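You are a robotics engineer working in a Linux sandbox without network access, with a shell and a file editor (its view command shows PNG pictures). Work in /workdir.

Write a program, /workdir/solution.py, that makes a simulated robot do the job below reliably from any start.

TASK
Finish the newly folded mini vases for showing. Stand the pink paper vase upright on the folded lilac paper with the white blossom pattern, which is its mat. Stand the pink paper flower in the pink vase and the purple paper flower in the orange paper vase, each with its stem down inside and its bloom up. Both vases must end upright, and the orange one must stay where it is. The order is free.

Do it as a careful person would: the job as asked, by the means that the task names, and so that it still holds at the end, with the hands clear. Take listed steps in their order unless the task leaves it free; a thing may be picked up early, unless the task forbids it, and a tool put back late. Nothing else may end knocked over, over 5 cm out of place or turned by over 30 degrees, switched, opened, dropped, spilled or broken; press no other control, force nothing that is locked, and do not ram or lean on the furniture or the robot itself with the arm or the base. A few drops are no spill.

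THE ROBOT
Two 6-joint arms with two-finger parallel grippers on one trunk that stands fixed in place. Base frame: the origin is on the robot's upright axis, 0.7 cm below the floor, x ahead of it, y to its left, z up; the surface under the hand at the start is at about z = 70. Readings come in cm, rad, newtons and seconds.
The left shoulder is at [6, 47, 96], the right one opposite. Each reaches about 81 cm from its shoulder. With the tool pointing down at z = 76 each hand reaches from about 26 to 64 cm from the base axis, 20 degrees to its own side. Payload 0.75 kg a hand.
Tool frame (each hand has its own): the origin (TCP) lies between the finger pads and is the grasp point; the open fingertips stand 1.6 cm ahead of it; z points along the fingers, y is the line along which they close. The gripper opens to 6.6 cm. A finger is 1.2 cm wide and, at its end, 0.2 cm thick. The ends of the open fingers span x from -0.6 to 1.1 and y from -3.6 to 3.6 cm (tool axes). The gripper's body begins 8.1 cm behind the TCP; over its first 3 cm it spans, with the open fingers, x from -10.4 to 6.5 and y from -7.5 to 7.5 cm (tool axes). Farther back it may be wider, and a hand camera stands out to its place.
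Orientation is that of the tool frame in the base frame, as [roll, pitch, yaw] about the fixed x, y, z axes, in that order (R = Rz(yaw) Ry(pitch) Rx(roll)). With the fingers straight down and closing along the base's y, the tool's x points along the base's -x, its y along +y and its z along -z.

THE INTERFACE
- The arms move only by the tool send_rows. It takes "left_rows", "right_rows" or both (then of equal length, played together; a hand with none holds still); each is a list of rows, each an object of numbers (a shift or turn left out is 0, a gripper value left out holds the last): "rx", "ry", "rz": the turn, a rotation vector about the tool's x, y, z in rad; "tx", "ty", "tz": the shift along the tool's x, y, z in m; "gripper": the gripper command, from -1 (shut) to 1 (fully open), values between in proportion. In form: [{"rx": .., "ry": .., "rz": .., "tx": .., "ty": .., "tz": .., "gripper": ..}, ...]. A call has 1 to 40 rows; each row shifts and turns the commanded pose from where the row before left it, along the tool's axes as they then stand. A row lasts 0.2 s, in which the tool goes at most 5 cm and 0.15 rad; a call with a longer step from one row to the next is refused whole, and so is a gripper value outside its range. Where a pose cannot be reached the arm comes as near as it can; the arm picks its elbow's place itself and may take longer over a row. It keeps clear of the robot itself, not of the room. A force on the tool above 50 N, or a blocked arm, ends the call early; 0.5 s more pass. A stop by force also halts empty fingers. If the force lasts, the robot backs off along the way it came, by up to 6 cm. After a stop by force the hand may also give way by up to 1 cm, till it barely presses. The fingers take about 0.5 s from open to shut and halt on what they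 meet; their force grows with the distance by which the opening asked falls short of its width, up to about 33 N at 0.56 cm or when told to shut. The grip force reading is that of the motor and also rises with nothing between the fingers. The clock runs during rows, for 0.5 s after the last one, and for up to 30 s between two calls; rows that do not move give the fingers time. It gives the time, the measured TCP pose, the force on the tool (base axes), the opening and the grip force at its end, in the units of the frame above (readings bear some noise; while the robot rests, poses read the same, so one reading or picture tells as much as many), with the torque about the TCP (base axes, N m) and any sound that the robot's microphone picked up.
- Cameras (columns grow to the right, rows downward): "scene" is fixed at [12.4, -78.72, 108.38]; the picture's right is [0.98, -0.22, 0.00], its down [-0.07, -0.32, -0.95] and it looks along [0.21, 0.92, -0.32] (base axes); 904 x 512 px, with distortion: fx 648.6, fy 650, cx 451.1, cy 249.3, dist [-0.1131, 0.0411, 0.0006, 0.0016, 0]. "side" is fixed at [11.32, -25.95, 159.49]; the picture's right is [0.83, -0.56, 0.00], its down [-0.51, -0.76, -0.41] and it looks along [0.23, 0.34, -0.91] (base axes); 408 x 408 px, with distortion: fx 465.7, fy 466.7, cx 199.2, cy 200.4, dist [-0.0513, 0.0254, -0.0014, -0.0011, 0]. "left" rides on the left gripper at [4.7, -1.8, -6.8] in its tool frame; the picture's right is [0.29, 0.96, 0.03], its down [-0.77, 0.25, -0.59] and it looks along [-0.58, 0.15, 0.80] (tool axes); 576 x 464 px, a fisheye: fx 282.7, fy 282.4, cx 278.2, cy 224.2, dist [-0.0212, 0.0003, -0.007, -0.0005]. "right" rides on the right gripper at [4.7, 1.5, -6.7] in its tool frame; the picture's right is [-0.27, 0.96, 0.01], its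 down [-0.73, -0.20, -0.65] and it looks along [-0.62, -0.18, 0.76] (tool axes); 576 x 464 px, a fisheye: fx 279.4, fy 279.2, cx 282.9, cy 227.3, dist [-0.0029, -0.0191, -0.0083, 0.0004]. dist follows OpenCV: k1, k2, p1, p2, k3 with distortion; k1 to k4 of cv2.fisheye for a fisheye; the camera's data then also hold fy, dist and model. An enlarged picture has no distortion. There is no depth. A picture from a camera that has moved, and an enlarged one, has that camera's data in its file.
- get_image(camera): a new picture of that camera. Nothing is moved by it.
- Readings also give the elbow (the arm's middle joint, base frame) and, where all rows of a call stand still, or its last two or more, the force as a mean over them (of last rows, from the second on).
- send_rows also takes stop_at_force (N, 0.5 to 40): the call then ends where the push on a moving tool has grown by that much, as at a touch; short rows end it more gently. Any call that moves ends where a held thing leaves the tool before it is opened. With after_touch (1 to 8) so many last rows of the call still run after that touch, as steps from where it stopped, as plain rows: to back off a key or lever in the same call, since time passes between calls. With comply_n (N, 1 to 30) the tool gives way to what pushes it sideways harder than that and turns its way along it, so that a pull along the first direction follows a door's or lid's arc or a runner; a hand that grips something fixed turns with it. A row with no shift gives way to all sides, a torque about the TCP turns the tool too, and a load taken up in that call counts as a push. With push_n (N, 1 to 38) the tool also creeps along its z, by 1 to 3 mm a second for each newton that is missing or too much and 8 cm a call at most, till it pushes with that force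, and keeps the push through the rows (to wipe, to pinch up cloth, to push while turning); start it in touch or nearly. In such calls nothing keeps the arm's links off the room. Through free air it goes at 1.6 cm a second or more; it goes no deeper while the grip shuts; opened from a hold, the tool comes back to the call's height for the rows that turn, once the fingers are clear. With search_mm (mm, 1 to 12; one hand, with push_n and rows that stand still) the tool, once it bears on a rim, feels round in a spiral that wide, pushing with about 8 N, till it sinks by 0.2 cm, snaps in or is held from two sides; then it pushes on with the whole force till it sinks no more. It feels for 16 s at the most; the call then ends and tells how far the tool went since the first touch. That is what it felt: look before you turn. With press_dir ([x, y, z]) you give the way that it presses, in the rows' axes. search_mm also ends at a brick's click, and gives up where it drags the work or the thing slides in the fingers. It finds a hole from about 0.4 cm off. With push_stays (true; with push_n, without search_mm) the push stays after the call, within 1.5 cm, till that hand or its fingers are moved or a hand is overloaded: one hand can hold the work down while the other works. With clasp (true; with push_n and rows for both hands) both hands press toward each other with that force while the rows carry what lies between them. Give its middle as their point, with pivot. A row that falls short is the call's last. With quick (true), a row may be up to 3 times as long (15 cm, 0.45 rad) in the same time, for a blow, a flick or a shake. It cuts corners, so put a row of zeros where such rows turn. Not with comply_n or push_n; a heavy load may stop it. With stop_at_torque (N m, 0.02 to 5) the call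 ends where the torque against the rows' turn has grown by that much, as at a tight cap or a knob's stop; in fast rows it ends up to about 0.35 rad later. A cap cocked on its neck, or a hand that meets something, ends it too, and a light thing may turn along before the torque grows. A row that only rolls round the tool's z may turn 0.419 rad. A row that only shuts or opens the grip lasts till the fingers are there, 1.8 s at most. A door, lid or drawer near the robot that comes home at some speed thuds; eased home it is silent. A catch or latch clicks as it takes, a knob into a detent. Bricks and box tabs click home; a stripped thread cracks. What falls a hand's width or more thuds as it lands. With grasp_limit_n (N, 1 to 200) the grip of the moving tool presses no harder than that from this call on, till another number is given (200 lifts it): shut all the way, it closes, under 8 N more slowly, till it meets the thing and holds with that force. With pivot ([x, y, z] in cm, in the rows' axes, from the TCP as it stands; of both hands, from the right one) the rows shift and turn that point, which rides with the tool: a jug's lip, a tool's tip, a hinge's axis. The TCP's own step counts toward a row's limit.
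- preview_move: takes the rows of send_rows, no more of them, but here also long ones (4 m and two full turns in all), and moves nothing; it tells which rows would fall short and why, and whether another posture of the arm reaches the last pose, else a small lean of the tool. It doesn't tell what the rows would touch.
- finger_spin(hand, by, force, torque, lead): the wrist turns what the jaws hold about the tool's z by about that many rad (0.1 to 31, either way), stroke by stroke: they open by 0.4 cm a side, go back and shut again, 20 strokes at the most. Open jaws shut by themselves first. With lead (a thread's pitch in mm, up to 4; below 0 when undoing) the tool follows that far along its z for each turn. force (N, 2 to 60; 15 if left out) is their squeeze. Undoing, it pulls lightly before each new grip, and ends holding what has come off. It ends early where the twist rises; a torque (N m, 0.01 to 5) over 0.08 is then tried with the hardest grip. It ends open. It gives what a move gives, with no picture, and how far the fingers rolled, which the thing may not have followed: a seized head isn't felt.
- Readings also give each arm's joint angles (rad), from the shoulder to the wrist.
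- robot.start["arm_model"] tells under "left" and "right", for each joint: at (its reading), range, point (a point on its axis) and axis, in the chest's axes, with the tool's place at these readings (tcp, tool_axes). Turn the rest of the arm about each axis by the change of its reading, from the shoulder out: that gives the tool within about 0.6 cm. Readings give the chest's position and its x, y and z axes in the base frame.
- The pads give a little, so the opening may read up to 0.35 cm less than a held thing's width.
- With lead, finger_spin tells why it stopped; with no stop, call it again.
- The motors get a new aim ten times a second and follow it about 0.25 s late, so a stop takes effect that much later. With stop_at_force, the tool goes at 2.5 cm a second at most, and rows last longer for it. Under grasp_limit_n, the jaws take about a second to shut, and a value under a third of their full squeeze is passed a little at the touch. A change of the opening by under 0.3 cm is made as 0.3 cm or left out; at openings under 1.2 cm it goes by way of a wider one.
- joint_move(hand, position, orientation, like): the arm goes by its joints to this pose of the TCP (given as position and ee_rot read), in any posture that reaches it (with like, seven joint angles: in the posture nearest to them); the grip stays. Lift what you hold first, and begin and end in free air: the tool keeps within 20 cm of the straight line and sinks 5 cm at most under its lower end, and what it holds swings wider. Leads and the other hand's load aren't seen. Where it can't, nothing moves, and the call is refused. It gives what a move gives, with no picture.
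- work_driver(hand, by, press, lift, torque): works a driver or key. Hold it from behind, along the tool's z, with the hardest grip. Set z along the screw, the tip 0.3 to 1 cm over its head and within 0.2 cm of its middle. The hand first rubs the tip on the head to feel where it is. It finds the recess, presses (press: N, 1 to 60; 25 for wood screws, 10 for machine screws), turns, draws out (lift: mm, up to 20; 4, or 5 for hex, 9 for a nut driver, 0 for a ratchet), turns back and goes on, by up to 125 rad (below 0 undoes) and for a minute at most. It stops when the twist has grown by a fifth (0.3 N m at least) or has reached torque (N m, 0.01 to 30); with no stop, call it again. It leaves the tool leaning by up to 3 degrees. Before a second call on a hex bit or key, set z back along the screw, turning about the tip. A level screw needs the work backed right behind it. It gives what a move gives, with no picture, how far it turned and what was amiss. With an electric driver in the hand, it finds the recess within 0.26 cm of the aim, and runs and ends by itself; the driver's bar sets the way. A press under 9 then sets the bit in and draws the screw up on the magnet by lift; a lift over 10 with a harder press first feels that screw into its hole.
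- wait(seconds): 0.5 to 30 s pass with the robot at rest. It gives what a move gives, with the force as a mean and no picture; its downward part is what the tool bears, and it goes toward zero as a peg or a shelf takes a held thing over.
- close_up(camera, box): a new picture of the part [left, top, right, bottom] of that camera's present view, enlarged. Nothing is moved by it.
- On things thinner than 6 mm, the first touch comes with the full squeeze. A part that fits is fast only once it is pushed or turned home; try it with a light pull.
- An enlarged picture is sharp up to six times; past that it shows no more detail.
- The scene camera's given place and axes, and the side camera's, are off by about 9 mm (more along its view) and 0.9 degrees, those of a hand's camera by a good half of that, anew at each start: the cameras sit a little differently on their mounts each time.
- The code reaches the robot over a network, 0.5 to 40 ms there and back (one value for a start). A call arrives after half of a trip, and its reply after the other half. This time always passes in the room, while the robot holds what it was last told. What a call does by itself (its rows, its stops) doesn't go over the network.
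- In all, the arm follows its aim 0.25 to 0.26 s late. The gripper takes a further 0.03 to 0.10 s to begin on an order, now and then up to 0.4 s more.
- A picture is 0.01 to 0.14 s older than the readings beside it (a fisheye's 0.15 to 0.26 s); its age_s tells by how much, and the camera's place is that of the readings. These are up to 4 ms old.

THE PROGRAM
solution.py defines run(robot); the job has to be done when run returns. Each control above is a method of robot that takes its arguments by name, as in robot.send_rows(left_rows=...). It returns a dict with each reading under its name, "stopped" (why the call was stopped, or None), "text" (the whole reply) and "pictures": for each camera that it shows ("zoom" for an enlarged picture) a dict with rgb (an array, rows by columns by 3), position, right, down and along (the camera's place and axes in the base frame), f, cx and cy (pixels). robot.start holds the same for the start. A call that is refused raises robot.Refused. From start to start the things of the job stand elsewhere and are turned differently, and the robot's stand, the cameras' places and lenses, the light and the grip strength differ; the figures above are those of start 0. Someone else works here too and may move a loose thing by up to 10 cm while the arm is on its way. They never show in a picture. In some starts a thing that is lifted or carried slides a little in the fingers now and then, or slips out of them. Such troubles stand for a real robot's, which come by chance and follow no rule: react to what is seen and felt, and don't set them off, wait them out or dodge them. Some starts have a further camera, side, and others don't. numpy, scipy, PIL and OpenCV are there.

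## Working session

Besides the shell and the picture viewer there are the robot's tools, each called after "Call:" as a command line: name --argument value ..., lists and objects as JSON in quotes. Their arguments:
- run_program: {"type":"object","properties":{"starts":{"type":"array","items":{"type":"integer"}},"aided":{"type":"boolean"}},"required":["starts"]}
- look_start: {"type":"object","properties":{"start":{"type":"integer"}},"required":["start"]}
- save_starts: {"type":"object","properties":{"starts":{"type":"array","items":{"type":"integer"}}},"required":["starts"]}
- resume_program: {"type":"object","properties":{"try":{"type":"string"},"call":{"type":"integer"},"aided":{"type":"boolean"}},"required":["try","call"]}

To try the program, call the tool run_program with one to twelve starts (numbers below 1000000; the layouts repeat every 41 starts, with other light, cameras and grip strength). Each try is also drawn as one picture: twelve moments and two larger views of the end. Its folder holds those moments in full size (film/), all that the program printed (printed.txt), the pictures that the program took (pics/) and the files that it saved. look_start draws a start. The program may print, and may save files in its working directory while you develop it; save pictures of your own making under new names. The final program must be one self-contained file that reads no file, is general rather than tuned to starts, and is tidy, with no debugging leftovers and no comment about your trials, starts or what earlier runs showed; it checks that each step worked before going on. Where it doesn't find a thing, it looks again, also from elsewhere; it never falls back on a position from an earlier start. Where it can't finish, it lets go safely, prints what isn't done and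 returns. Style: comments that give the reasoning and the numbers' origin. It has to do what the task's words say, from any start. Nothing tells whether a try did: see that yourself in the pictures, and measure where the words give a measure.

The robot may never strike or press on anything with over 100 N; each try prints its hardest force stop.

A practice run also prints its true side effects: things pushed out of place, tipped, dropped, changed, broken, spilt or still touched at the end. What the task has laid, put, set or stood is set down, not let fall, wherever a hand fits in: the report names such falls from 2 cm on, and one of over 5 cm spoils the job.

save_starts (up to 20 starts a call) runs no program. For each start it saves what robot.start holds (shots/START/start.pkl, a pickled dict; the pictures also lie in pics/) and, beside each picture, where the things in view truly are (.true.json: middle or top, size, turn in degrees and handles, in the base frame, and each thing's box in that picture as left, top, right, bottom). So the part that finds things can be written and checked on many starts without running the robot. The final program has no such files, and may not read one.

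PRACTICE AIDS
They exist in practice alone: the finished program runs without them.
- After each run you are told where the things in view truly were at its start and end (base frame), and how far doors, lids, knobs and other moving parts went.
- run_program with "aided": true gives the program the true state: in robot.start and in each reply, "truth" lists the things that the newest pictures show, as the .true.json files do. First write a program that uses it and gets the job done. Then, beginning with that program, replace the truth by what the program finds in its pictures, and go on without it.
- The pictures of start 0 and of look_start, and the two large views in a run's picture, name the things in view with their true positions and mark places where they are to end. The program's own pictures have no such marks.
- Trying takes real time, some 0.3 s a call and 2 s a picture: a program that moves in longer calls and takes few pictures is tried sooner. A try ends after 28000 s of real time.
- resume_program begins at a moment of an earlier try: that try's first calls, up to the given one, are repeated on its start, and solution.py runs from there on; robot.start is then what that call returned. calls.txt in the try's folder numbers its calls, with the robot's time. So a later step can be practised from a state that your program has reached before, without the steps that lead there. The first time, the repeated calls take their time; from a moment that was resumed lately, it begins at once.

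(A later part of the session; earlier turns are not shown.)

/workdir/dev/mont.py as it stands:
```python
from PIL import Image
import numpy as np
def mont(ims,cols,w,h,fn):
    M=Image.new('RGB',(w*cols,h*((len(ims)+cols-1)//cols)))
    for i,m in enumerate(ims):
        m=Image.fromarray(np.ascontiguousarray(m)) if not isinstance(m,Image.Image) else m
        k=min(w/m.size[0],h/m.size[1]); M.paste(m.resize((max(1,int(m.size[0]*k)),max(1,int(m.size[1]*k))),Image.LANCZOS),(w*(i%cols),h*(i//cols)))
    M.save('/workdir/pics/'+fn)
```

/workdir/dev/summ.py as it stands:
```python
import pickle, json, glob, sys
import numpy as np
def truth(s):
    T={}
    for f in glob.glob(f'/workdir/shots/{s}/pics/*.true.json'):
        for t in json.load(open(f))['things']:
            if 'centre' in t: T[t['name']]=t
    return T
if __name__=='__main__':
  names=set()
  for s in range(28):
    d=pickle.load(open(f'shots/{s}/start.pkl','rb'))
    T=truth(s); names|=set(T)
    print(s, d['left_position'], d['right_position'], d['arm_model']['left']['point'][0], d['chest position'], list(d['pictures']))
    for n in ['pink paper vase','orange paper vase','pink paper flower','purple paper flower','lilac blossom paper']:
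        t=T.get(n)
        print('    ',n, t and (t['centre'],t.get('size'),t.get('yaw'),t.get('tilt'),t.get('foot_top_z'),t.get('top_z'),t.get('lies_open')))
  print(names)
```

```bash
cd /workdir && cat src/7_job.py
```

```text
# ---------------------------------------------------------------------------------------------
# The job
# ---------------------------------------------------------------------------------------------

TRIES = 7       # rounds for each of the three steps
VANTAGES = (24, 33, 42)     # distances of the lookouts from the shoulders


def apart(pose, other):
    """How far a thing has moved, with its turn counted at 5 cm from its middle."""
    return length(difference(pose, other) * (1, 1, 1, 5, 5, 5))


def persist(action, *arguments):
    """Repeat a harmless short move that a stop has cut off."""
    for _ in range(3):
        with contextlib.suppress(Setback):
            return action(*arguments)


class Job:
    def __init__(self, robot):
        self.estimate = Estimate()
        self.arms = [Arm(robot, name, self.estimate) for name in ("left", "right")]
        self.arms[0].other, self.arms[1].other = self.arms[::-1]
        self.scene = Scene(robot, self.estimate, self.arms)
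        # The pink vase comes first, while it is still empty and steady.
        self.steps = self.scene.things[1:]
        self.moves = {thing: [] for thing in self.steps}

    def work(self):
        """Look at the whole table and do the next thing that is due, till nothing is."""
        tries, doubts = dict.fromkeys(self.steps, 0), 0
        while True:
            self.stand_back(VANTAGES[doubts % len(VANTAGES)])
            self.scene.survey()
            thing = next((t for t in self.steps if not self.done(t) and tries[t] < TRIES), None)
            if not thing:
                return
            tries[thing] += 1
            if not (thing.found and (thing.vase.found if thing.vase else self.scene.mat_found)):
                print(f"Looking again for {thing.name} and its place.")
                doubts += 1
                continue
            try:
                self.advance(thing)
            except Setback as setback:
                print(f"Setback: {setback}.")

    def done(self, thing):
        scene, scale = self.scene, self.estimate.scale
        if not thing.found:
            return False
        if not thing.vase:      # its foot, 1.65 to each side, is to be on the mat
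            return scene.mat and thing.upright() and scene.inside_mat(origin(thing.pose()))[0] > 1.65 * scale
        if not (thing.planted and thing.vase.found and thing.vase.upright()):
            return False
        ends = scene.points(thing, [(STEM_END, 0, STEM_DEPTH / 2), FLOWER.coloured_middle])
        end, bloom = carried(inverse(thing.vase.pose()), ends) / scale
        return length(end[:2]) < VASE_RADIUS + 0.7 and end[2] < VASE_HEIGHT / 2 < VASE_HEIGHT < bloom[2]

    def report(self):
        undone = [f"{thing.name} is not seen standing "
                  + (f"in {thing.vase.name}" if thing.vase else "on its mat")
                  for thing in self.steps if not self.done(thing)]
        print("Not done: " + "; ".join(undone) + "." if undone else "Both vases are ready for showing.")

    def advance(self, thing):
        """Move a thing to its place, or at least to a handier one."""
        scene = self.scene
        if thing.vase and (thing.planted or not thing.vase.upright()):
            raise Setback(f"{thing.name} cannot be stood in {thing.vase.name} as they are")
        target = InVase(scene, thing.vase) if thing.vase else OnMat(scene)
        move = best_move(scene, thing, target, self.moves[thing])
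        self.moves[thing].append(move)
        resting = thing.pose()
        self.take(move.arm, thing, move.grip)
        # What cannot be brought there is put aside; what cannot be put aside is simply lowered.
        for attempt in range(5):
            target = move.target if attempt < 3 else OnTable(*free_spots(scene, thing, resting))
            try:
                self.bring(thing, target)
                thing.planted = bool(target.vase)
                break
            except Setback as setback:
                print(f"Setback: {setback}.")
            if not thing.holder:
                break
        else:
            self.lower(thing)
        self.release(move.arm, thing)

    def travel(self, arm, goal, load=None):
        arm.follow(Planner(self.scene, arm).route(goal, load), BRISK * 0.7 if load else BRISK)

    def stand_back(self, reach):
        """Bring both hands to their lookouts; one may have to wait for the other to make room."""
        for arm in 2 * self.arms:
            goal = lookout(self.scene, arm, reach)
            if length(origin(goal) - origin(arm.tool())) > 6:
                with contextlib.suppress(Setback):
                    self.travel(arm, goal)

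    def take(self, arm, thing, grip):
        scene, gap = self.scene, opening(thing, self.estimate.scale)
        arm.open_to(FULL_GAP)
        self.travel(arm, backed_off(thing.pose() @ grip))
        scene.sight_fingers(arm)
        clear, higher = arm.tool(), 0.0
        try:
            for _ in range(3):
                arm.open_to(gap)
                for distance in (2.5, 0.0, 0.0):        # the last look is with the fingers in place
                    before = thing.pose()
                    if not scene.locate(thing) and distance or apart(thing.pose(), before) > 2:
                        raise Setback(f"{thing.name} is no longer where it was")
                    arm.settle(shift(higher * Z) @ backed_off(thing.pose() @ grip, distance))
                felt = arm.pinch(thing.width * self.estimate.scale)
                lying = thing.place
                if felt:
                    thing.place = Place(self.estimate, thing.pose(), [1] * 6, arm)
                else:
                    arm.open_to(gap)
                persist(arm.glide, shift(2.5 * Z) @ arm.tool())
                if felt and self.check_hold(thing) or thing.holder:
                    return
                thing.place = lying
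                # Fingers that felt something yet lift nothing have dragged on the table;
                # those that felt nothing have passed over the leaf.
                higher += 0.15 if felt else -0.15
            raise Setback(f"{thing.name} does not come up with the hand")
        except Setback:
            persist(arm.glide, clear)
            raise

    def check_hold(self, thing):
        """Measure how a thing sits in the hand. False if it isn't seen there; it has lost its
        holder then, unless it is still felt."""
        scene, arm = self.scene, thing.holder
        if scene.look(thing):
            gaps = (length(scene.points(thing, thing.balls[:, :3]) - carried(arm.tool(), FINGERTIP))
                    - thing.balls[:, 3] * self.estimate.scale)
            if gaps.min() < 0.7 and (scene.height(thing) > 0.6 or arm.squeeze > TOUCHING):
                return True
        if thing.found or arm.squeeze < TOUCHING:
            thing.place = Place(self.estimate, thing.pose(), [1] * 6)
        return False

    def bring(self, thing, target):
        """Carry a held thing over the target and lower it in stages, ready to be let go."""
        arm = thing.holder
        grip = inverse(thing.pose()) @ arm.tool()
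        poses, costs = goal_costs(Planner(self.scene, arm, [target.vase]), thing, target, grip)
        if costs.min() >= 100:
            raise Setback(f"{thing.name} cannot be brought there as it sits in the hand")
        goal = poses[costs.argmin()]
        above = shift(target.rises(grip)[0] * Z) @ goal @ grip
        try:
            self.travel(arm, above, thing)
            self.descend(thing, target, goal)
        except Setback:
            if thing.holder and self.check_hold(thing) or thing.holder:
                persist(arm.glide, shift(max(above[2, 3] - arm.tool()[2, 3], 0) * Z) @ arm.tool())
            raise

    def descend(self, thing, target, goal):
        arm, stage = thing.holder, 0
        for _ in range(8):
            if not self.check_hold(thing):
                raise Setback(f"{thing.name} is not seen in the {arm.name} hand")
            in_view = target.look()
            grip = inverse(thing.pose()) @ arm.tool()
            poses, rises = target.poses(grip)[0], (*target.rises(grip), 0.0)
            if not in_view or apart(poses, goal).min() > 3:
                raise Setback(f"the place for {thing.name} is no longer where it was")
            goal = poses[apart(poses, goal).argmin()]
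            # From the first stage to the second there is nothing in the way; below, it must be in line.
            if stage == 0 or length(difference(goal, thing.pose()) * (1, 1, 0, 4, 4, 0)) < target.play:
                stage += 1
            arm.settle(shift(rises[stage] * Z) @ goal @ grip)
            if not rises[stage]:
                return
        raise Setback(f"{thing.name} does not come into line with its place")

    def lower(self, thing):
        """Lower a held thing straight down, as far as nothing is in the way."""
        scene, arm = self.scene, thing.holder
        drops = np.linspace(0, scene.height(thing) - 0.2, 30)[:, None] * Z
        centres = scene.points(thing, thing.balls[:, :3]) - drops[:, None]
        planner = Planner(scene, arm)
        costs = (planner.crowding(centres, thing.balls[:, 3] * self.estimate.scale)
                 + planner.strain(arm.solve(shift(-drops) @ arm.tool()), arm.gap))
        free = np.logical_and.accumulate(costs < 100).sum()
        if free:
            persist(arm.glide, shift(-drops[free - 1]) @ arm.tool())

    def release(self, arm, thing):
        thing.place = Place(self.estimate, thing.pose(), [1] * 6)
        arm.open_to(FULL_GAP)
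        for goal in (withdrawn(arm.tool()), backed_off(arm.tool())):
            if arm.line(goal) is not None:
                return persist(arm.glide, goal)


def run(robot):
    job = Job(robot)
    job.work()
    job.report()
```

```bash
cd /workdir && cat src/2_vision.py src/3_estimate.py
```

```text
# ---------------------------------------------------------------------------------------------
# Pictures and outline fitting
# ---------------------------------------------------------------------------------------------

# Hue (degrees), its half range and the least saturation of each paper, with the table as white.
# The ranges end short of the red (about 4), yellow (53) and lilac (-59) things around.
COLOURS = {"pink": (-21, 20, 0.24), "purple": (-95, 22, 0.27), "orange": (28, 14, 0.45),
           "green": (86, 28, 0.24)}


class Picture:
    def __init__(self, data):
        self.data = data
        self.focal = np.array([data["f"], data.get("fy", data["f"])])
        self.centre = np.array([data["cx"], data["cy"]])
        self.size = np.array(data["rgb"].shape[1::-1])
        rgb = cv2.GaussianBlur(data["rgb"].astype(np.float32), (0, 0), 0.8)
        self.rgb = rgb / self.table_colour(rgb[::4, ::4].reshape(-1, 3))
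        self.hue, self.saturation, self.value = cv2.split(cv2.cvtColor(self.rgb, cv2.COLOR_RGB2HSV))
        self.masks = {}

    @staticmethod
    def table_colour(pixels):
        """The table is the bright, nearly grey surface: dividing by it removes the colour cast."""
        high, low = pixels.max(1), pixels.min(1)
        grey = (high - low < 0.3 * high) & (high > 0.4 * np.percentile(high, 97))
        unclipped = grey & (high < 250)
        if unclipped.sum() > 0.3 * grey.sum():
            grey = unclipped
        if not grey.any():
            return np.float32(200)
        return np.median(pixels[grey & (high >= np.median(high[grey]))], 0)

    def mask(self, name):
        """How much each pixel belongs to a class, from 0 to 1."""
        if name not in self.masks:
            if name == "robot":
                mask = ramp(self.value, 0.5, 0.35) * ramp(self.saturation, 0.4, 0.3)
            elif name == "finger":
                mask = ramp(self.value, 0.7, 0.3)
            elif name == "mouth":
                mask = ramp(self.value, 0.55, 0.2) * ramp(self.saturation, 0.15, 0.3)
            else:
                hue, spread, least = COLOURS[name]
                away = np.abs((self.hue - hue + 180) % 360 - 180)
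                mask = (ramp(away, spread + 4, spread - 4) * ramp(self.value, 0.04, 0.08)
                        * ramp(self.saturation, least - 0.08, least + 0.08))
            self.masks[name] = mask.astype(np.float32)
        return self.masks[name]

    def project(self, points):
        """Pixels of points in the camera's frame (x right, y down, z along)."""
        flat = points[..., :2] / np.maximum(points[..., 2:], 0.1)
        model, k = self.data.get("model"), self.data.get("dist")
        if model == "fisheye":
            aside = length(points[..., :2])[..., None] + 1e-9
            angle = np.minimum(np.arctan2(aside, points[..., 2:]), 1.4)
            flat = points[..., :2] / aside * angle * np.polyval([*k[::-1], 1], angle ** 2)
        elif model:
            flat = flat * np.polyval([k[1], k[0], 1], length(flat)[..., None] ** 2)
        return flat * self.focal + self.centre

    def ray(self, pixel):
        """The direction, in the camera's frame, that a pixel of a whole picture looks in."""
        flat = ((np.asarray(pixel) - self.centre) / self.focal).reshape(1, 1, 2)
        lens = cv2.fisheye if self.data.get("model") == "fisheye" else cv2
        dist = np.array(self.data.get("dist", [0.0] * 4), float)
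        return unit(np.append(lens.undistortPoints(flat, np.eye(3), dist).ravel(), 1))

    def holds(self, pixels, border=0):
        return ((pixels >= border) & (pixels <= self.size - 1 - border)).all(-1)


def sampled(image, pixels):
    return cv2.remap(image, pixels.astype(np.float32), None, cv2.INTER_LINEAR,
                     borderMode=cv2.BORDER_REPLICATE)


def paint_hull(canvas, pixels):
    hull = cv2.convexHull(np.round(np.clip(pixels, -4000, 4000) * 8).astype(np.int32))
    cv2.fillConvexPoly(canvas, hull, 1, shift=3)


# pose: the thing in the camera's frame; information: inverse covariance of a nudge of it;
# seen: share of the outline that lies on an edge; match: the same, of what the robot doesn't hide.
Fit = namedtuple("Fit", "pose information seen match")


class OutlineFitter:
    """Fits one shape to one enlarged picture."""

    def __init__(self, picture, shape, colour, scale):
        self.picture, self.shape, self.scale = picture, shape, scale
        self.parts = [(index, colour if mask == "own" else mask) for index, mask in shape.parts]

    def points(self, pose):
        return carried(pose, self.shape.points * self.scale)

    def pixels_per_cm(self, pose):
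        depth = carried(pose, self.shape.middle * self.scale)[0, 2]
        return self.picture.focal[0] / max(depth, 1.0)

    def slide(self, pose, slack):
        """Shift the pose across the view to where its area covers its colours best."""
        picture, density = self.picture, self.pixels_per_cm(pose)
        zoom = min(1.0, 6 / density)       # 6 px a cm still show the stem
        pad = int(slack * density * zoom) + 1
        size = np.maximum(np.round(picture.size * zoom), 1).astype(int)
        pixels = picture.project(self.points(pose)) * size / picture.size + pad
        hidden = cv2.resize(picture.mask("robot"), size, interpolation=cv2.INTER_AREA)
        score = 0
        for name in sorted({name for _, name in self.parts} - {"mouth"}):
            area = np.zeros(size[::-1] + 2 * pad, np.float32)
            for index, mask in self.parts:
                if mask == name:
                    paint_hull(area, pixels[index])
            ring = cv2.dilate(area, np.ones((7, 7))) - area
            found = cv2.resize(picture.mask(name), size, interpolation=cv2.INTER_AREA)
            # Its colour inside counts for it, any other against it; the robot's black is neutral.
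            inside = found - 0.5 * np.clip(1 - found - hidden, 0, 1)
            score = (score + cv2.matchTemplate(area, inside, cv2.TM_CCORR)
                     - 0.6 * cv2.matchTemplate(ring, found, cv2.TM_CCORR))
        row, column = np.unravel_index(score.argmax(), score.shape)
        offset = np.array([pad - column, pad - row, 0]) / zoom / density
        return score.max() / zoom ** 2, shift(offset) @ pose

    def outline(self, pose):
        """Points every 1.5 mm round the outline: own place, outward normal in the picture, mask."""
        picture = self.picture
        corners = picture.project(self.points(pose))
        covered = np.zeros(picture.size[::-1], np.uint8)
        edges = []
        for index, mask in self.parts:
            hull = index[cv2.convexHull(corners[index].astype(np.float32), returnPoints=False)[:, 0]]
            edges += [(a, b, mask) for a, b in zip(hull, np.roll(hull, -1))]
            if mask != "mouth":
                paint_hull(covered, corners[hull])
        first, last, masks = map(np.array, zip(*edges))
        along = corners[last] - corners[first]
        counts = np.round(length(along) / (0.15 * self.pixels_per_cm(pose))).clip(0, 60).astype(int)
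        edge = np.repeat(np.arange(len(edges)), counts)
        share = np.concatenate([(np.arange(n) + 0.5) / max(n, 1) for n in counts])[:, None]
        own = self.shape.points[first[edge]] * (1 - share) + self.shape.points[last[edge]] * share
        normals = unit(along[edge, ::-1] * (1, -1))
        beside = np.round(picture.project(carried(pose, own * self.scale)) + 2 * normals)
        column, row = beside.clip(0, picture.size - 1).astype(int).T
        free = (covered[row, column] == 0) | (masks[edge] == "mouth") | ~picture.holds(beside)
        keep = free & self.shape.shows(own)
        return own[keep] * self.scale, normals[keep], masks[edge][keep]

    def edges_near(self, pixels, normals, masks, reach):
        """Along each normal, where the mask ends: that pixel, whether it does, whether in view."""
        steps = np.arange(-17, 18) * max(reach / 14, 0.7)
        lines = pixels[:, None] + steps[:, None] * normals[:, None]
        profile = np.zeros(lines.shape[:2], np.float32)
        for name in set(masks):
            profile[masks == name] = sampled(self.picture.mask(name), lines[masks == name])
        robot = sampled(self.picture.mask("robot"), lines) * (masks != "finger")[:, None]
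        between = ((steps[1:] + steps[:-1]) / 2).astype(np.float32)
        window = np.array([[0.5, 0.9, 1, 0.9, 0.5]], np.float32)
        drop = cv2.filter2D(-np.diff(profile), -1, window)
        moment = cv2.filter2D(-np.diff(profile) * between, -1, window)
        best = (drop * np.exp(-0.5 * (between / max(reach, 2)) ** 2))[:, 2:-3].argmax(1) + 2
        each = np.arange(len(best))
        offset = moment[each, best] / np.maximum(drop[each, best], 1e-3)
        inside = self.picture.holds(pixels, border=3)
        # An edge against the robot may be the robot's own, so it is left out.
        found = inside & (drop[each, best] > 0.45) & (robot[each, best + 3] < 0.5)
        return pixels + offset[:, None] * normals, found, inside & (robot[:, 20] < 0.5)

    def refine(self, guess):
        """Pull the outline onto the edges, searching ever less far; None if it finds too few."""
        pose = guess
        # A weak pull to the guess steadies what one view cannot tell: depth and tilt.
        leash = 1 / np.array([2, 2, 1 + 0.1 * guess[2, 3], 0.15, 0.15, 0.15]) ** 2
        for reach in (0.6, 0.5, 0.4, 0.3, 0.2, 0.15, 0.1, 0.1):
            own, normals, masks = self.outline(pose)
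            if len(own) < 20:
                return None
            density = self.pixels_per_cm(pose)
            pixels = self.picture.project(carried(pose, own))
            edges, found, in_view = self.edges_near(pixels, normals, masks, reach * density)
            if found.sum() < 20:
                return None
            noise = max(0.05, reach / 2, 1 / density)
            for _ in range(3):
                points = carried(pose, own)
                pixels = self.picture.project(points)
                miss = ((edges - pixels) * normals).sum(1) / density
                moved = self.picture.project(points + 0.01 * np.eye(3)[:, None]) - pixels
                slope = (moved * normals).sum(2).T / 0.01 / density
                slope = np.hstack([slope, np.cross(points - origin(pose), slope)])
                weight = found / (noise ** 2 + 2 * miss ** 2)
                information = slope.T @ (slope * weight[:, None])
                pull = slope.T @ (weight * miss) - leash * difference(pose, guess)
                pose = nudged(pose, np.linalg.solve(information + np.diag(leash), pull))
        good = (found & (np.abs(miss) < max(0.07, 1 / density))).sum()
        return Fit(pose, information, good / len(own), good / max((in_view | found).sum(), 1))

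    def best(self, guesses, slack):
        """The best fit from the few guesses that cover the colours best, or None."""
        slid = sorted((self.slide(guess, slack) for guess in guesses), key=lambda pair: -pair[0])
        fits = [self.refine(pose) for score, pose in slid[:3] if score > 0]
        return max((fit for fit in fits if fit), key=lambda fit: fit.seen, default=None)


# ---------------------------------------------------------------------------------------------
# One estimate of everything that is uncertain
# ---------------------------------------------------------------------------------------------

class Estimate:
    """Robust least squares over all sightings so far.

    The unknowns are the errors of cameras and arms, the table's height, the things' scale, and a
    place for each look at a thing, since it may have been moved between two looks.
    """

    def __init__(self):
        self.values, self.means, self.spreads = np.zeros((3, 0))
        self.sightings = []
        # Only loose guesses for a table and for mini vases; the cameras settle both.
        self.table_index = self.unknowns([10.0], [75.0])
        self.scale_index = self.unknowns([0.2], [1.05])

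    table = property(lambda self: self.values[self.table_index[0]])
    scale = property(lambda self: self.values[self.scale_index[0]])

    def unknowns(self, spreads, means=0.0):
        index = len(self.values) + np.arange(len(spreads))
        means = np.broadcast_to(means, len(spreads))
        self.values, self.means = np.append(self.values, means), np.append(self.means, means)
        self.spreads = np.append(self.spreads, spreads)
        return index

    def solve(self):
        for step in range(12):
            matrix = np.diag(self.spreads ** -2)
            pull = (self.means - self.values) / self.spreads ** 2
            for sighting in self.sightings:
                index = sighting.index
                trials = np.tile(self.values, (len(index) + 1, 1))
                trials[np.arange(len(index)) + 1, index] += 1e-5
                misses = sighting.miss(trials)
                slope = (misses[1:] - misses[0]).T / 1e-5
                # A new sighting is far off at first, so outliers are discounted only later.
                trusted = step < 2 and sighting.error is None
                weight = 1.0 if trusted else 1 / (1 + misses[0] @ misses[0] / 25)
                matrix[np.ix_(index, index)] += weight * slope.T @ slope
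                pull[index] -= weight * slope.T @ misses[0]
            change = np.linalg.solve(matrix, pull)
            self.values = self.values + change
            if step >= 2 and change @ pull < 0.05:
                break
        for sighting in self.sightings:
            sighting.error = length(sighting.miss(self.values))

    def add(self, sightings):
        """Take in new sightings, and return those that agree with the rest."""
        kept, before = list(sightings), self.values
        self.sightings += kept
        while kept:
            self.solve()
            worst = max(kept, key=lambda sighting: sighting.error)
            if worst.error < 7:       # standard deviations over six numbers; about 2.5 is usual
                break
            kept.remove(worst)
            self.sightings.remove(worst)
            self.values = before
            for sighting in kept:
                sighting.error = None
        return kept


class Place:
    """An unknown pose near a guess: over the table or, with a holder, in that arm's tool frame."""

    def __init__(self, estimate, guess, spreads, holder=None):
        self.estimate, self.holder = estimate, holder
        self.guess = inverse(holder.tool()) @ guess if holder else shift(-estimate.table * Z) @ guess
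        self.own_index = estimate.unknowns(spreads)
        self.index = np.append(self.own_index, holder.index if holder else estimate.table_index)

    def pose(self, values=None, joints=None):
        values = self.estimate.values if values is None else values
        frame = (self.holder.tool(joints, values) if self.holder
                 else shift(values[..., self.estimate.table_index] * Z))
        return frame @ nudged(self.guess, values[..., self.own_index])


class Sighting:
    """What one fit tells: the pose of a place in a camera's frame, up to the things' scale."""

    def __init__(self, camera, place, fit, scale=None):
        self.camera, self.place, self.fit, self.scale = camera, place, fit, scale
        self.camera_joints = camera.arm and camera.arm.joints
        self.holder_joints = place.holder and place.holder.joints
        self.scale_index = place.estimate.scale_index
        self.index = np.unique(np.concatenate([camera.index, place.index, self.scale_index]))
        self.error = None
        # However sharp the edges: the models are good to 0.5 % in size and half a degree, and an
        # arm's joint readings to about 0.6 mm and 0.15 degrees at the hand.
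        distance, ray = length(origin(fit.pose)), unit(origin(fit.pose))
        across = 0.03
        if camera.arm is not place.holder:
            across = np.hypot(0.06, 0.0025 * distance if camera.arm else 0)
        floor = np.diag([across ** 2] * 3 + [0.01 ** 2] * 3)
        floor[:3, :3] += np.outer(ray, ray) * (0.005 * distance) ** 2
        covariance = np.linalg.inv(fit.information + 1e-4 * np.eye(6)) + floor
        self.weights = np.linalg.inv(np.linalg.cholesky((covariance + covariance.T) / 2))

    def miss(self, values):
        pose = (inverse(self.camera.pose(values, self.camera_joints))
                @ self.place.pose(values, self.holder_joints))
        if self.scale:
            pose[..., :3, 3] *= self.scale / values[..., self.scale_index]
        return difference(pose, self.fit.pose) @ self.weights.T


class Camera:
    def __init__(self, robot, name, estimate, arm=None):
        self.robot, self.name, self.estimate, self.arm = robot, name, estimate, arm
        data = robot.start["pictures"][name]
        self.lens = Picture(data)
        given = shift(data["position"])
        axes = np.column_stack([data["right"], data["down"], data["along"]])
        given[:3, :3] = Rotation.from_matrix(axes).as_matrix()
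        self.mount = inverse(arm.tool()) @ given if arm else given
        # The stated errors: 9 mm and 0.9 degrees, more along the view; half that on a hand.
        self.own_index = estimate.unknowns([0.5, 0.5, 1.2] + [0.009] * 3 if arm
                                           else [0.7, 0.7, 1.5] + [0.014] * 3)
        self.index = np.append(self.own_index, arm.index) if arm else self.own_index

    def pose(self, values=None, joints=None):
        values = self.estimate.values if values is None else values
        pose = self.mount @ nudged(np.eye(4), values[..., self.own_index])
        return self.arm.tool(joints, values) @ pose if self.arm else pose

    def pixels(self, points):
        """Where points of the base frame fall in the whole picture, and whether they are in it."""
        points = carried(inverse(self.pose()), points)
        pixels = self.lens.project(points)
        # Beyond 58 degrees from its axis a fisheye's picture is black.
        return pixels, self.lens.holds(pixels) & (unit(points)[..., 2] > 0.53)

    def picture(self):
        return Picture(self.robot.get_image(camera=self.name)["pictures"][self.name])

    def close_up(self, points, margin):
        """An enlarged picture of these points and a margin round them; None if out of view."""
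        if self.pixels(points)[1].mean() < 0.3:
            return None
        sideways = margin * self.pose()[:3, :2].T
        pixels, _ = self.pixels(np.concatenate([points + side for side in (*sideways, *-sideways)]))
        low, high = pixels.min(0).clip(0, self.lens.size), pixels.max(0).clip(0, self.lens.size)
        try:
            reply = self.robot.close_up(camera=self.name, box=[float(v) for v in (*low, *high)])
        except self.robot.Refused:
            return None
        return Picture(reply["pictures"]["zoom"])
```

```bash
cd /workdir && diff src_leafgrip/6_plan.py src/6_plan.py; diff src_leafgrip/7_job.py src/7_job.py; diff src_leafgrip/5_scene.py src/5_scene.py; cat dev/hook.py; cat dev/brief.sh; ls dev
```

```text
121,125c121,125
<         # The bare stem is too thin to be pinched unharmed, so the fingers close across the stem
<         # and the leaf's tip, square to the stem's bend there. Their lower corner stays 3 mm over
<         # the table, whichever face of the flower is up.
<         leans, sides = np.meshgrid(np.radians([-40, -25, 0, 17, 22, 28, 35]), circle(2))
<         spot = shift(scale * np.array([-0.3, 0.24, 0])) @ turn(Z, 0.14)
---
>         # The stem is too thin to be pinched unharmed, and goes into the vase. So the fingers close
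>         # on the tips of the two petals that stand square to it. These lie low: the fingers' lower
>         # corner comes to 2.5 mm over the table, whichever face of the flower is up.
>         leans, sides = np.meshgrid(np.radians([-40, -25, 0, 10, 17, 25, 35]), circle(2))
>         spot = shift(2.9 * scale * X)
128,129c128,129
<         height = 0.3 + TIP_WIDTH / 2 * np.abs(np.sin(leans))[..., None]
<         poses = spot @ shift(height * Z) @ turn(Y, leans) @ turn(Z, sides) @ down
---
>         corner = TIP_WIDTH / 2 * np.sin(leans)[..., None]
>         poses = spot @ shift((0.25 + np.abs(corner)) * Z - corner * X) @ turn(Y, leans) @ turn(Z, sides) @ down
44c44
<     width = 1.66
---
>     width = 3.75


# ======================= DEV HOOK (not part of the solution) =======================
import time as _time, pickle as _pickle, os as _os, traceback as _tb
_L = dict(f=None, n=0, clock=0.0, truth={}, ims=[], k=0)
def _log(*a):
    _L['f'].write(f"[{_L['n']:3d} {_L['clock']:5.0f}] " + ' '.join(str(x) for x in a) + '\n'); _L['f'].flush()
def _r(v, d=2): return np.round(np.asarray(v, float), d).tolist()
class _Robot:
    def __init__(s, r):
        s._r = r; s.Refused = r.Refused; s.start = r.start; s._t(r.start)
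    def _t(s, rep):
        for t in rep.get('truth') or []:
            if 'centre' in t: _L['truth'][t['name']] = t
    def __getattr__(s, n):
        f = getattr(s._r, n)
        def g(**k):
            _L['n'] += 1
            try: rep = f(**k)
            except s.Refused as e:
                _log('REFUSED', n, e); raise
            _L['clock'] = rep.get('clock', _L['clock']); s._t(rep)
            if 'left_position' in rep: _L['last'] = rep
            if rep.get('stopped'): _log('STOPPED', rep['stopped'], '|', rep['text'][:600])
            elif n in ('send_rows', 'joint_move'):
                extra = [l for l in rep['text'].split('\n') if any(w in l.lower() for w in ('sound', 'heard', 'short', 'thud', 'click'))]
                if extra: _log('TEXT', extra)
            return rep
        return g
def _wrap(cls, name):
    def deco(fn):
        old = getattr(cls, name)
        setattr(cls, name, lambda self, *a, **k: fn(old, self, *a, **k))
    return deco
def _overlay(fitter, fit, label):
    im = np.ascontiguousarray(fitter.picture.data['rgb']).copy()
    if fit:
        own, _, _ = fitter.outline(fit.pose)
        for p in fitter.picture.project(carried(fit.pose, own)):
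            if np.abs(p).max() < 5000: cv2.circle(im, (int(p[0]), int(p[1])), 1, (0, 255, 255), -1)
    h, w = im.shape[:2]; m = min(h, w); im = cv2.resize(im[(h-m)//2:(h+m)//2, (w-m)//2:(w+m)//2], (300, 300), interpolation=cv2.INTER_AREA)
    cv2.putText(im, f"{_L['n']} {label}" + (f" {fit.seen:.2f} {fit.match:.2f}" if fit else ''), (3, 14), 0, .45, (255, 255, 0), 1)
    _os.makedirs('ov', exist_ok=True); _L['k'] += 1
    cv2.imwrite(f"ov/{_L['n']:03d}_{_L['k']:03d}.jpg", im[..., ::-1])
@_wrap(OutlineFitter, 'best')
def _(old, self, g, slack):
    fit = old(self, g, slack); _overlay(self, fit, '')
    _L.setdefault('fits', []).append(f"#{_L['n']}:" + (f"{fit.seen:.2f}/{fit.match:.2f}" if fit else '-'))
    return fit
def _fits():
    s = ' '.join(_L.get('fits', [])); _L['fits'] = []; return s
@_wrap(Scene, 'note')
def _(old, self, thing, fits, *a, **k):
    ok = old(self, thing, fits, *a, **k)
    msg = f"  note {thing.name[4:]} {'held ' if thing.holder else ''}{'planted ' if thing.planted else ''}{ok} [{_fits()}]"
    if ok:
        c = self.points(thing, [thing.shape.middle])[0]; P = thing.pose()
        msg += ' err ' + ' '.join(f"{s.camera.name}:{s.error:.1f}" for s in self.estimate.sightings if s.place is thing.place) + f" of {len(fits)} at {_r(c,1)} tilt {np.degrees(np.arccos(P[2,2].clip(-1,1))):.0f}"
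        t = _L['truth'].get(thing.name[4:].replace(' ', ' paper '))
        if t: msg += f" TRUE off {_r(c - t['centre'],1)} tilt {t.get('tilt')}"
        if thing.holder:
            g = inverse(P) @ thing.holder.tool(); msg += f" tip {_r(carried(g, FINGERTIP)[0])} z {_r(g[:3,2])} F {thing.holder.squeeze}"
    _log(msg); return ok
@_wrap(Scene, 'sight_fingers')
def _(old, self, arm):
    n = len(self.estimate.sightings); r = old(self, arm)
    _log('  fingers', _fits(), [round(s.error, 1) for s in self.estimate.sightings[n:]]); return r
@_wrap(Scene, 'find_mat')
def _(old, self, pics):
    ok = old(self, pics); t = _L['truth'].get('lilac blossom paper')
    _log('  mat', ok, self.mat and (_r(origin(self.mat.pose), 1), round(self.mat.length, 1), t and ('TRUE off', _r(origin(self.mat.pose) - t['centre'], 1)))); return ok
@_wrap(Scene, 'survey')
def _(old, self, *a, **k):
    _log('SURVEY'); r = old(self, *a, **k); _log(f'  table {self.estimate.table:.2f} scale {self.estimate.scale:.3f} clutter {len(self.clutter)}'); return r
@_wrap(Arm, 'settle')
def _(old, self, goal, *a, **k):
    n = _L['n']; r = old(self, goal, *a, **k)
    _log('  settle', _L['n'] - n, 'calls; off', _r(carried(self.tool(), FINGERTIP)[0] - carried(goal, FINGERTIP)[0]), 'F', _L['last'][self.name + '_ft_force']); return r
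@_wrap(Arm, 'follow')
def _(old, self, path, *a, **k):
    q0, a0 = self.joints, self.aim
    try: return old(self, path, *a, **k)
    finally: _L.setdefault('mv', []).append((self.name, _L['n'], q0, a0, np.atleast_2d(path)[-1], self.aim, self.joints))
@_wrap(Arm, 'set_fingers')
def _(old, self, gap):
    g0 = self.gap; r = old(self, gap); _L['ask'] = gap
    if gap < g0 or self.squeeze > .3: _L.setdefault('fg', []).append(f"{'^' * int(gap > g0)}{self.gap / self.estimate.scale:.2f}:{self.squeeze}")
    return r
@_wrap(Arm, 'pinch')
def _(old, self, w):
    _L['fg'] = []; r = old(self, w)
    low = carried(self.tool(), finger_shape(self.gap).points)[:, 2].min() - self.estimate.table
    _log('  pinch', ' '.join(_L['fg'][-4:]), r, f"d {self.gap - _L['ask']:.2f} low {low:.2f}"); return r
@_wrap(Job, 'travel')
def _(old, self, arm, goal, *a, **k):
    r = old(self, arm, goal, *a, **k); _log('  travel', arm.name, _r(origin(goal), 1), 'off', _r(difference(arm.tool(), goal)[:3]), 'q', _r(arm.joints)); return r
_bm = best_move
def best_move(scene, thing, *a, **k):
    t = _time.process_time(); m = _bm(scene, thing, *a, **k)
    _log('MOVE', thing.name, m.arm.name, type(m.target).__name__, f'cost {m.cost:.1f}', 'z', _r(m.grip[:3, 2]), 'x', _r(m.grip[:3, 0]), f'{_time.process_time() - t:.1f}s'); return m
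@_wrap(Job, '__init__')
def _(old, self, robot):
    old(self, robot); _L['job'] = self
_print = print
def print(*a): _print(*a); _log('PRINT', *a)
_run = run
def run(robot):
    _L['f'] = open('log.txt', 'w'); t = _time.time()
    try: _run(_Robot(robot))
    except Exception: _log('CRASH', _tb.format_exc()); _print('CRASH')
    finally:
        _log('END real', round(_time.time() - t), 'cpu', round(_time.process_time()))
        _pickle.dump(_L.get('mv'), open('mv.pkl', 'wb'))
        np.save('clutter.npy', _L['job'].scene.clutter)
#!/bin/bash
# usage: brief.sh RUNNO
for d in /workdir/runs/$1_start*; do echo "== $(basename $d)"; grep -E "PRINT|MOVE|TEXT|STOP|CRASH|REFUSED|pinch|END" $d/log.txt | grep -v "ready for\|held thing left" | sed -E 's/ z \[.*//; s/\[ *([0-9]+) +[0-9]+\] */\1 /; s/; the commanded.*//; s/MOVE the //; s/pinch.* ([^ ]+ [^ ]+ (True|False))/p \1/; s/PRINT //; s/ True//' | cut -c1-140 | tr '\n' '|'; echo; done
an3.py
an4.py
an7.py
base0.py
brief.sh
col.py
eng0.py
exp1.py
exp10.py
exp2.py
exp3.py
exp4.py
exp5.py
exp6.py
exp7.py
exp8.py
exp9.py
fing.py
fing2.py
fing3.py
herr.py
herr2.py
hook.py
kin0.py
lay.py
lg.sh
mat0.py
mk.sh
mont.py
ov.py
plan0.py
rect.py
s2.py
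shape.pkl
shape.py
sol.py
summ.py
```

```bash
cd /workdir && cat dev/lg.sh dev/mk.sh dev/ov.py; dev/lg.sh 032_start6 60 135 230; echo; grep -n "travel\|MOVE\|PRINT" runs/032_start8/log.txt | tail -22 | cut -c1-200
```

```text
#!/bin/bash
# usage: lg.sh RUN_startN from to
awk -v a=$2 -v b=$3 '{ if (match($0,/^\[ *[0-9]+/)) { n=substr($0,2,RLENGTH-1)+0; if (n>=a && n<=b) print } }' /workdir/runs/$1/log.txt | sed -E 's/\[#[^]]*\]//; s/np.float64//g; s/\[ *([0-9]+) +[0-9]+\] */\1 /' | cut -c1-${4:-200}
#!/bin/bash
# usage: mk.sh [hook files...]
cd /workdir
cat src/*.py | sed -e :a -e '/^\n*$/{$d;N;ba' -e '}' > dev/sol.py
cat dev/sol.py "$@" > solution.py
python -m py_compile solution.py && wc -l dev/sol.py
import sys,glob; sys.path.insert(0,'/workdir/dev')
from mont import *
run=sys.argv[1]; fs=sorted(glob.glob(f'/workdir/runs/{run}/ov/*.jpg'))
sel=[]
for a in sys.argv[2:]:
    lo,hi=(a.split('-')+[a])[:2]
    sel+=[f for f in fs if int(lo)<=int(f.split('/')[-1].split('_')[0])<=int(hi)]
mont([Image.open(f) for f in sel],min(5,len(sel)),300,300,'a.png')
73 STOPPED stopped in row 1 (right hand): the held thing left the tool; the commanded pose is now the measured one | clock: 76.2
73 pinch 4.22:0.0 3.97:0.9 4.14:0.0 3.87:2.4 True d -0.09 low 0.83
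78 note pink vase held True  err scene:2.9 right:2.0 of 2 at [31.5, -7.6, 82.1] tilt 1 TRUE off [0.7, -0.3, 0.1] tilt 0 tip [1.23, -1.33, 1.12] z [0.46, -0.46, -0.76] F 1.9
79 travel right [66.1, -11.2, 81.9] off [-0.47, 0.04, -0.71] q [0.51, 1.04, 0.85, 0.12, 0.61, -0.18]
83 note pink vase held True  err right:0.1 of 1 at [64.8, -11.6, 81.7] tilt 4 TRUE off [0.6, -0.1, -0.1] tilt 0 tip [1.21, -1.34, 1.18] z [0.47, -0.49, -0.74] F 2.4
87 mat True ([65.8, -11.6, 76.9], (15.5), ('TRUE off', [0.4, -0.3, 0.1]))
93 settle 6 calls; off [0.05, -0.17, -0.21] F [19.1, 10.0, -5.9]
97 note pink vase held False 
101 note pink vase held False 
102 PRINT Setback: the pink vase is not seen in the right hand.
103 travel right [66.7, -11.1, 82.1] off [-0.17, 0.03, -0.11] q [0.51, 1.03, 0.86, 0.11, 0.56, -0.21]
107 note pink vase held True  err right:0.0 of 1 at [65.7, -11.6, 82.4] tilt 0 TRUE off [0.7, -0.2, 0.0] tilt 4 tip [1.21, -1.34, 1.18] z [0.47, -0.49, -0.74] F 2.4
111 mat True ([65.8, -11.6, 76.9], (15.5), ('TRUE off', [0.4, -0.3, 0.1]))
117 settle 6 calls; off [-0.06, -0.16, -0.24] F [-4.3, -2.9, -7.1]
121 note pink vase held False 
125 note pink vase held False 
126 PRINT Setback: the pink vase is not seen in the right hand.
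127 travel right [66.7, -11.1, 82.1] off [-0.09, 0.01, -0.14] q [0.51, 1.04, 0.84, 0.11, 0.56, -0.2]
131 note pink vase held True  err right:0.0 of 1 at [65.7, -11.6, 82.4] tilt 0 TRUE off [0.6, -0.1, -0.0] tilt 3 tip [1.21, -1.34, 1.18] z [0.47, -0.49, -0.74] F 2.9
135 mat True ([65.8, -11.6, 76.9], (16.2), ('TRUE off', [0.4, -0.3, 0.1]))

10:[ 22    24]   travel right [44.2, -33.5, 86.4] off [-0.06, 0.09, -0.12] q [0.1, 0.59, 1.54, 0.56, 1.48, -2.38]
38:[ 73    75]   travel right [68.3, -36.9, 82.7] off [-0.11, -0.53, 0.07] q [0.01, 0.85, 1.19, 0.82, 0.71, -1.35]
45:[101   103]   travel right [14.1, -24.4, 104.0] off [-0.14, 0.08, 0.08] q [1.48, -0.47, 2.12, -0.3, 1.4, 1.26]
53:[120   103] MOVE the pink flower right InVase cost 2.4 z [-0.57, 0.0, -0.82] x [-0.82, 0.0, 0.57] 0.1s
54:[121   113]   travel right [54.1, -58.0, 85.3] off [-0.05, 0.1, 0.1] q [-0.45, 0.66, 1.4, 0.66, 1.25, 1.17]
64:[170   172]   travel right [67.4, -36.9, 95.0] off [0.22, -0.11, 0.42] q [0.36, 0.63, 1.25, -0.98, 0.82, 1.39]
77:[219   213]   travel right [17.6, -26.0, 104.0] off [-0.17, -0.19, 0.13] q [1.27, -0.55, 2.17, -0.26, 1.31, 0.91]
85:[239   213] MOVE the purple flower right OnTable cost 4.8 z [0.64, 0.0, -0.77] x [0.77, -0.0, 0.64] 0.5s
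86:[239   213] PRINT Setback: no clear way for the right arm.
94:[259   213] MOVE the purple flower right OnTable cost 9.3 z [0.64, 0.0, -0.77] x [0.77, -0.0, 0.64] 0.7s
95:[259   213] PRINT Setback: no clear way for the right arm.
103:[279   213] MOVE the purple flower right OnTable cost 13.8 z [0.64, 0.0, -0.77] x [0.77, -0.0, 0.64] 0.5s
104:[279   213] PRINT Setback: no clear way for the right arm.
112:[299   213] MOVE the purple flower right OnTable cost 18.3 z [0.64, 0.0, -0.77] x [0.77, -0.0, 0.64] 0.7s
113:[299   213] PRINT Setback: no clear way for the right arm.
121:[319   213] MOVE the purple flower right OnTable cost 22.8 z [0.64, 0.0, -0.77] x [0.77, -0.0, 0.64] 0.7s
122:[319   213] PRINT Setback: no clear way for the right arm.
130:[339   213] MOVE the purple flower right OnTable cost 27.3 z [0.64, 0.0, -0.77] x [0.77, -0.0, 0.64] 0.6s
131:[339   213] PRINT Setback: no clear way for the right arm.
139:[359   213] MOVE the purple flower right OnTable cost 31.8 z [0.64, 0.0, -0.77] x [0.77, -0.0, 0.64] 0.6s
140:[359   213] PRINT Setback: no clear way for the right arm.
148:[379   213] PRINT Not done: the purple flower is not seen standing in the orange vase.
```

```bash
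cd /workdir && cat dev/plan0.py dev/mat0.py | head -120
```

```text
import sys; sys.path.insert(0,'/workdir/dev')
from sol import *
from summ import truth
import pickle, time
class R:
    Refused=Exception
def setup(s):
    r=R(); r.start=pickle.load(open(f'/workdir/shots/{s}/start.pkl','rb')); T=truth(s)
    J=Job(r); E=J.estimate; sc=J.scene
    f=T.get('pink paper flower') or T['purple paper flower']
    E.values[0]=f['foot_top_z'][0]; E.values[1]=f['size'][0]/10
    for t in sc.things:
        tt=T.get(t.name[4:].replace(' ',' paper '))
        if tt:
            t.place=Place(E,shift((*tt['centre'][:2],E.table))@turn(Z,np.radians(tt['yaw'])),[1]*6); t.found=True; sc.footholds.append(np.array(tt['centre'][:2]))
    pics={c:c.lens for c in sc.cameras}
    return J,T,pics
if __name__=='__main__':
  for s in map(int,sys.argv[1:]):
    J,T,pics=setup(s); sc=J.scene
    t0=time.time(); ok=sc.find_mat(pics); t1=time.time(); sc.map_clutter(pics); t2=time.time()
    m=T['lilac blossom paper']
    out=f"{s} mat {ok and np.round(origin(sc.mat.pose)-m['centre'],1)[:2]} cl {len(sc.clutter)} |"
    c=np.array(m['corners']); d=max(c[1]-c[0],c[2]-c[1],key=length); sc.mat=Mat(shift(m['centre'])@turn(Z,np.arctan2(d[1],d[0])),length(d)); sc.footholds.append(np.array(m['centre'][:2]))
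    try:
        for a in J.arms: a.joints=Planner(sc,a).route(lookout(sc,a,24))[-1]
    except Setback as e: out+=str(e)
    for t,v in J.steps.items():
        if not t.found or (v and not v.found): continue
        try:
            t0=time.time(); mv=best_move(sc,t,InVase(sc,v) if v else OnMat(sc),3)
            out+=f" {mv.arm.name[0]} {type(mv.target).__name__} {mv.cost:.1f} a{np.degrees(np.arccos(-mv.grip[2,2])):.0f}{'B' if mv.grip[0,0]<0 else 'A'} {time.time()-t0:.0f}s |"
        except Setback as e: out+=' '+str(e)
        t.place=Place(J.estimate,sc.mat.pose if not v else v.pose()@shift(5*Z)@STEM_DOWN,[1]*6)
    print(out,flush=True)
import sys; sys.path.insert(0,'/workdir/dev')
from sol import *
from summ import truth
from mont import mont
import pickle
def campose(d):
    p=shift(d['position']); p[:3,:3]=np.column_stack([d['right'],d['down'],d['along']]); return p
def rect(d,c,half=12,res=.1):
    P=Picture(d); g=np.arange(-half,half,res); Xg,Yg=np.meshgrid(g,g)
    pts=np.stack([Xg+c[0],Yg+c[1],Xg*0+c[2]],-1)
    px=P.project(carried(inverse(campose(d)),pts.reshape(-1,3))).reshape(Xg.shape+(2,))
    return sampled(P.rgb,px)
ims=[]
for st in (0,2,9):
    L=pickle.load(open(f'/workdir/runs/005_start{st}/log.pkl','rb')); T=truth(st); c=T['lilac blossom paper']['centre']
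    zs=[z for n,cam,z in L['fixed'] if 'lilac' in n]+[L['start']['pictures']['right']]
    for z in zs[:3]:
        r=rect(z,c); ims.append((r*200).clip(0,255).astype(np.uint8))
        m=((r[...,0]+r[...,2])/2-r[...,1])/r.mean(-1)
        ims.append(cv2.applyColorMap((ramp(m,-.03,.15)*255).astype(np.uint8),cv2.COLORMAP_TURBO)[...,::-1])
mont(ims,6,240,240,'a.png')
```

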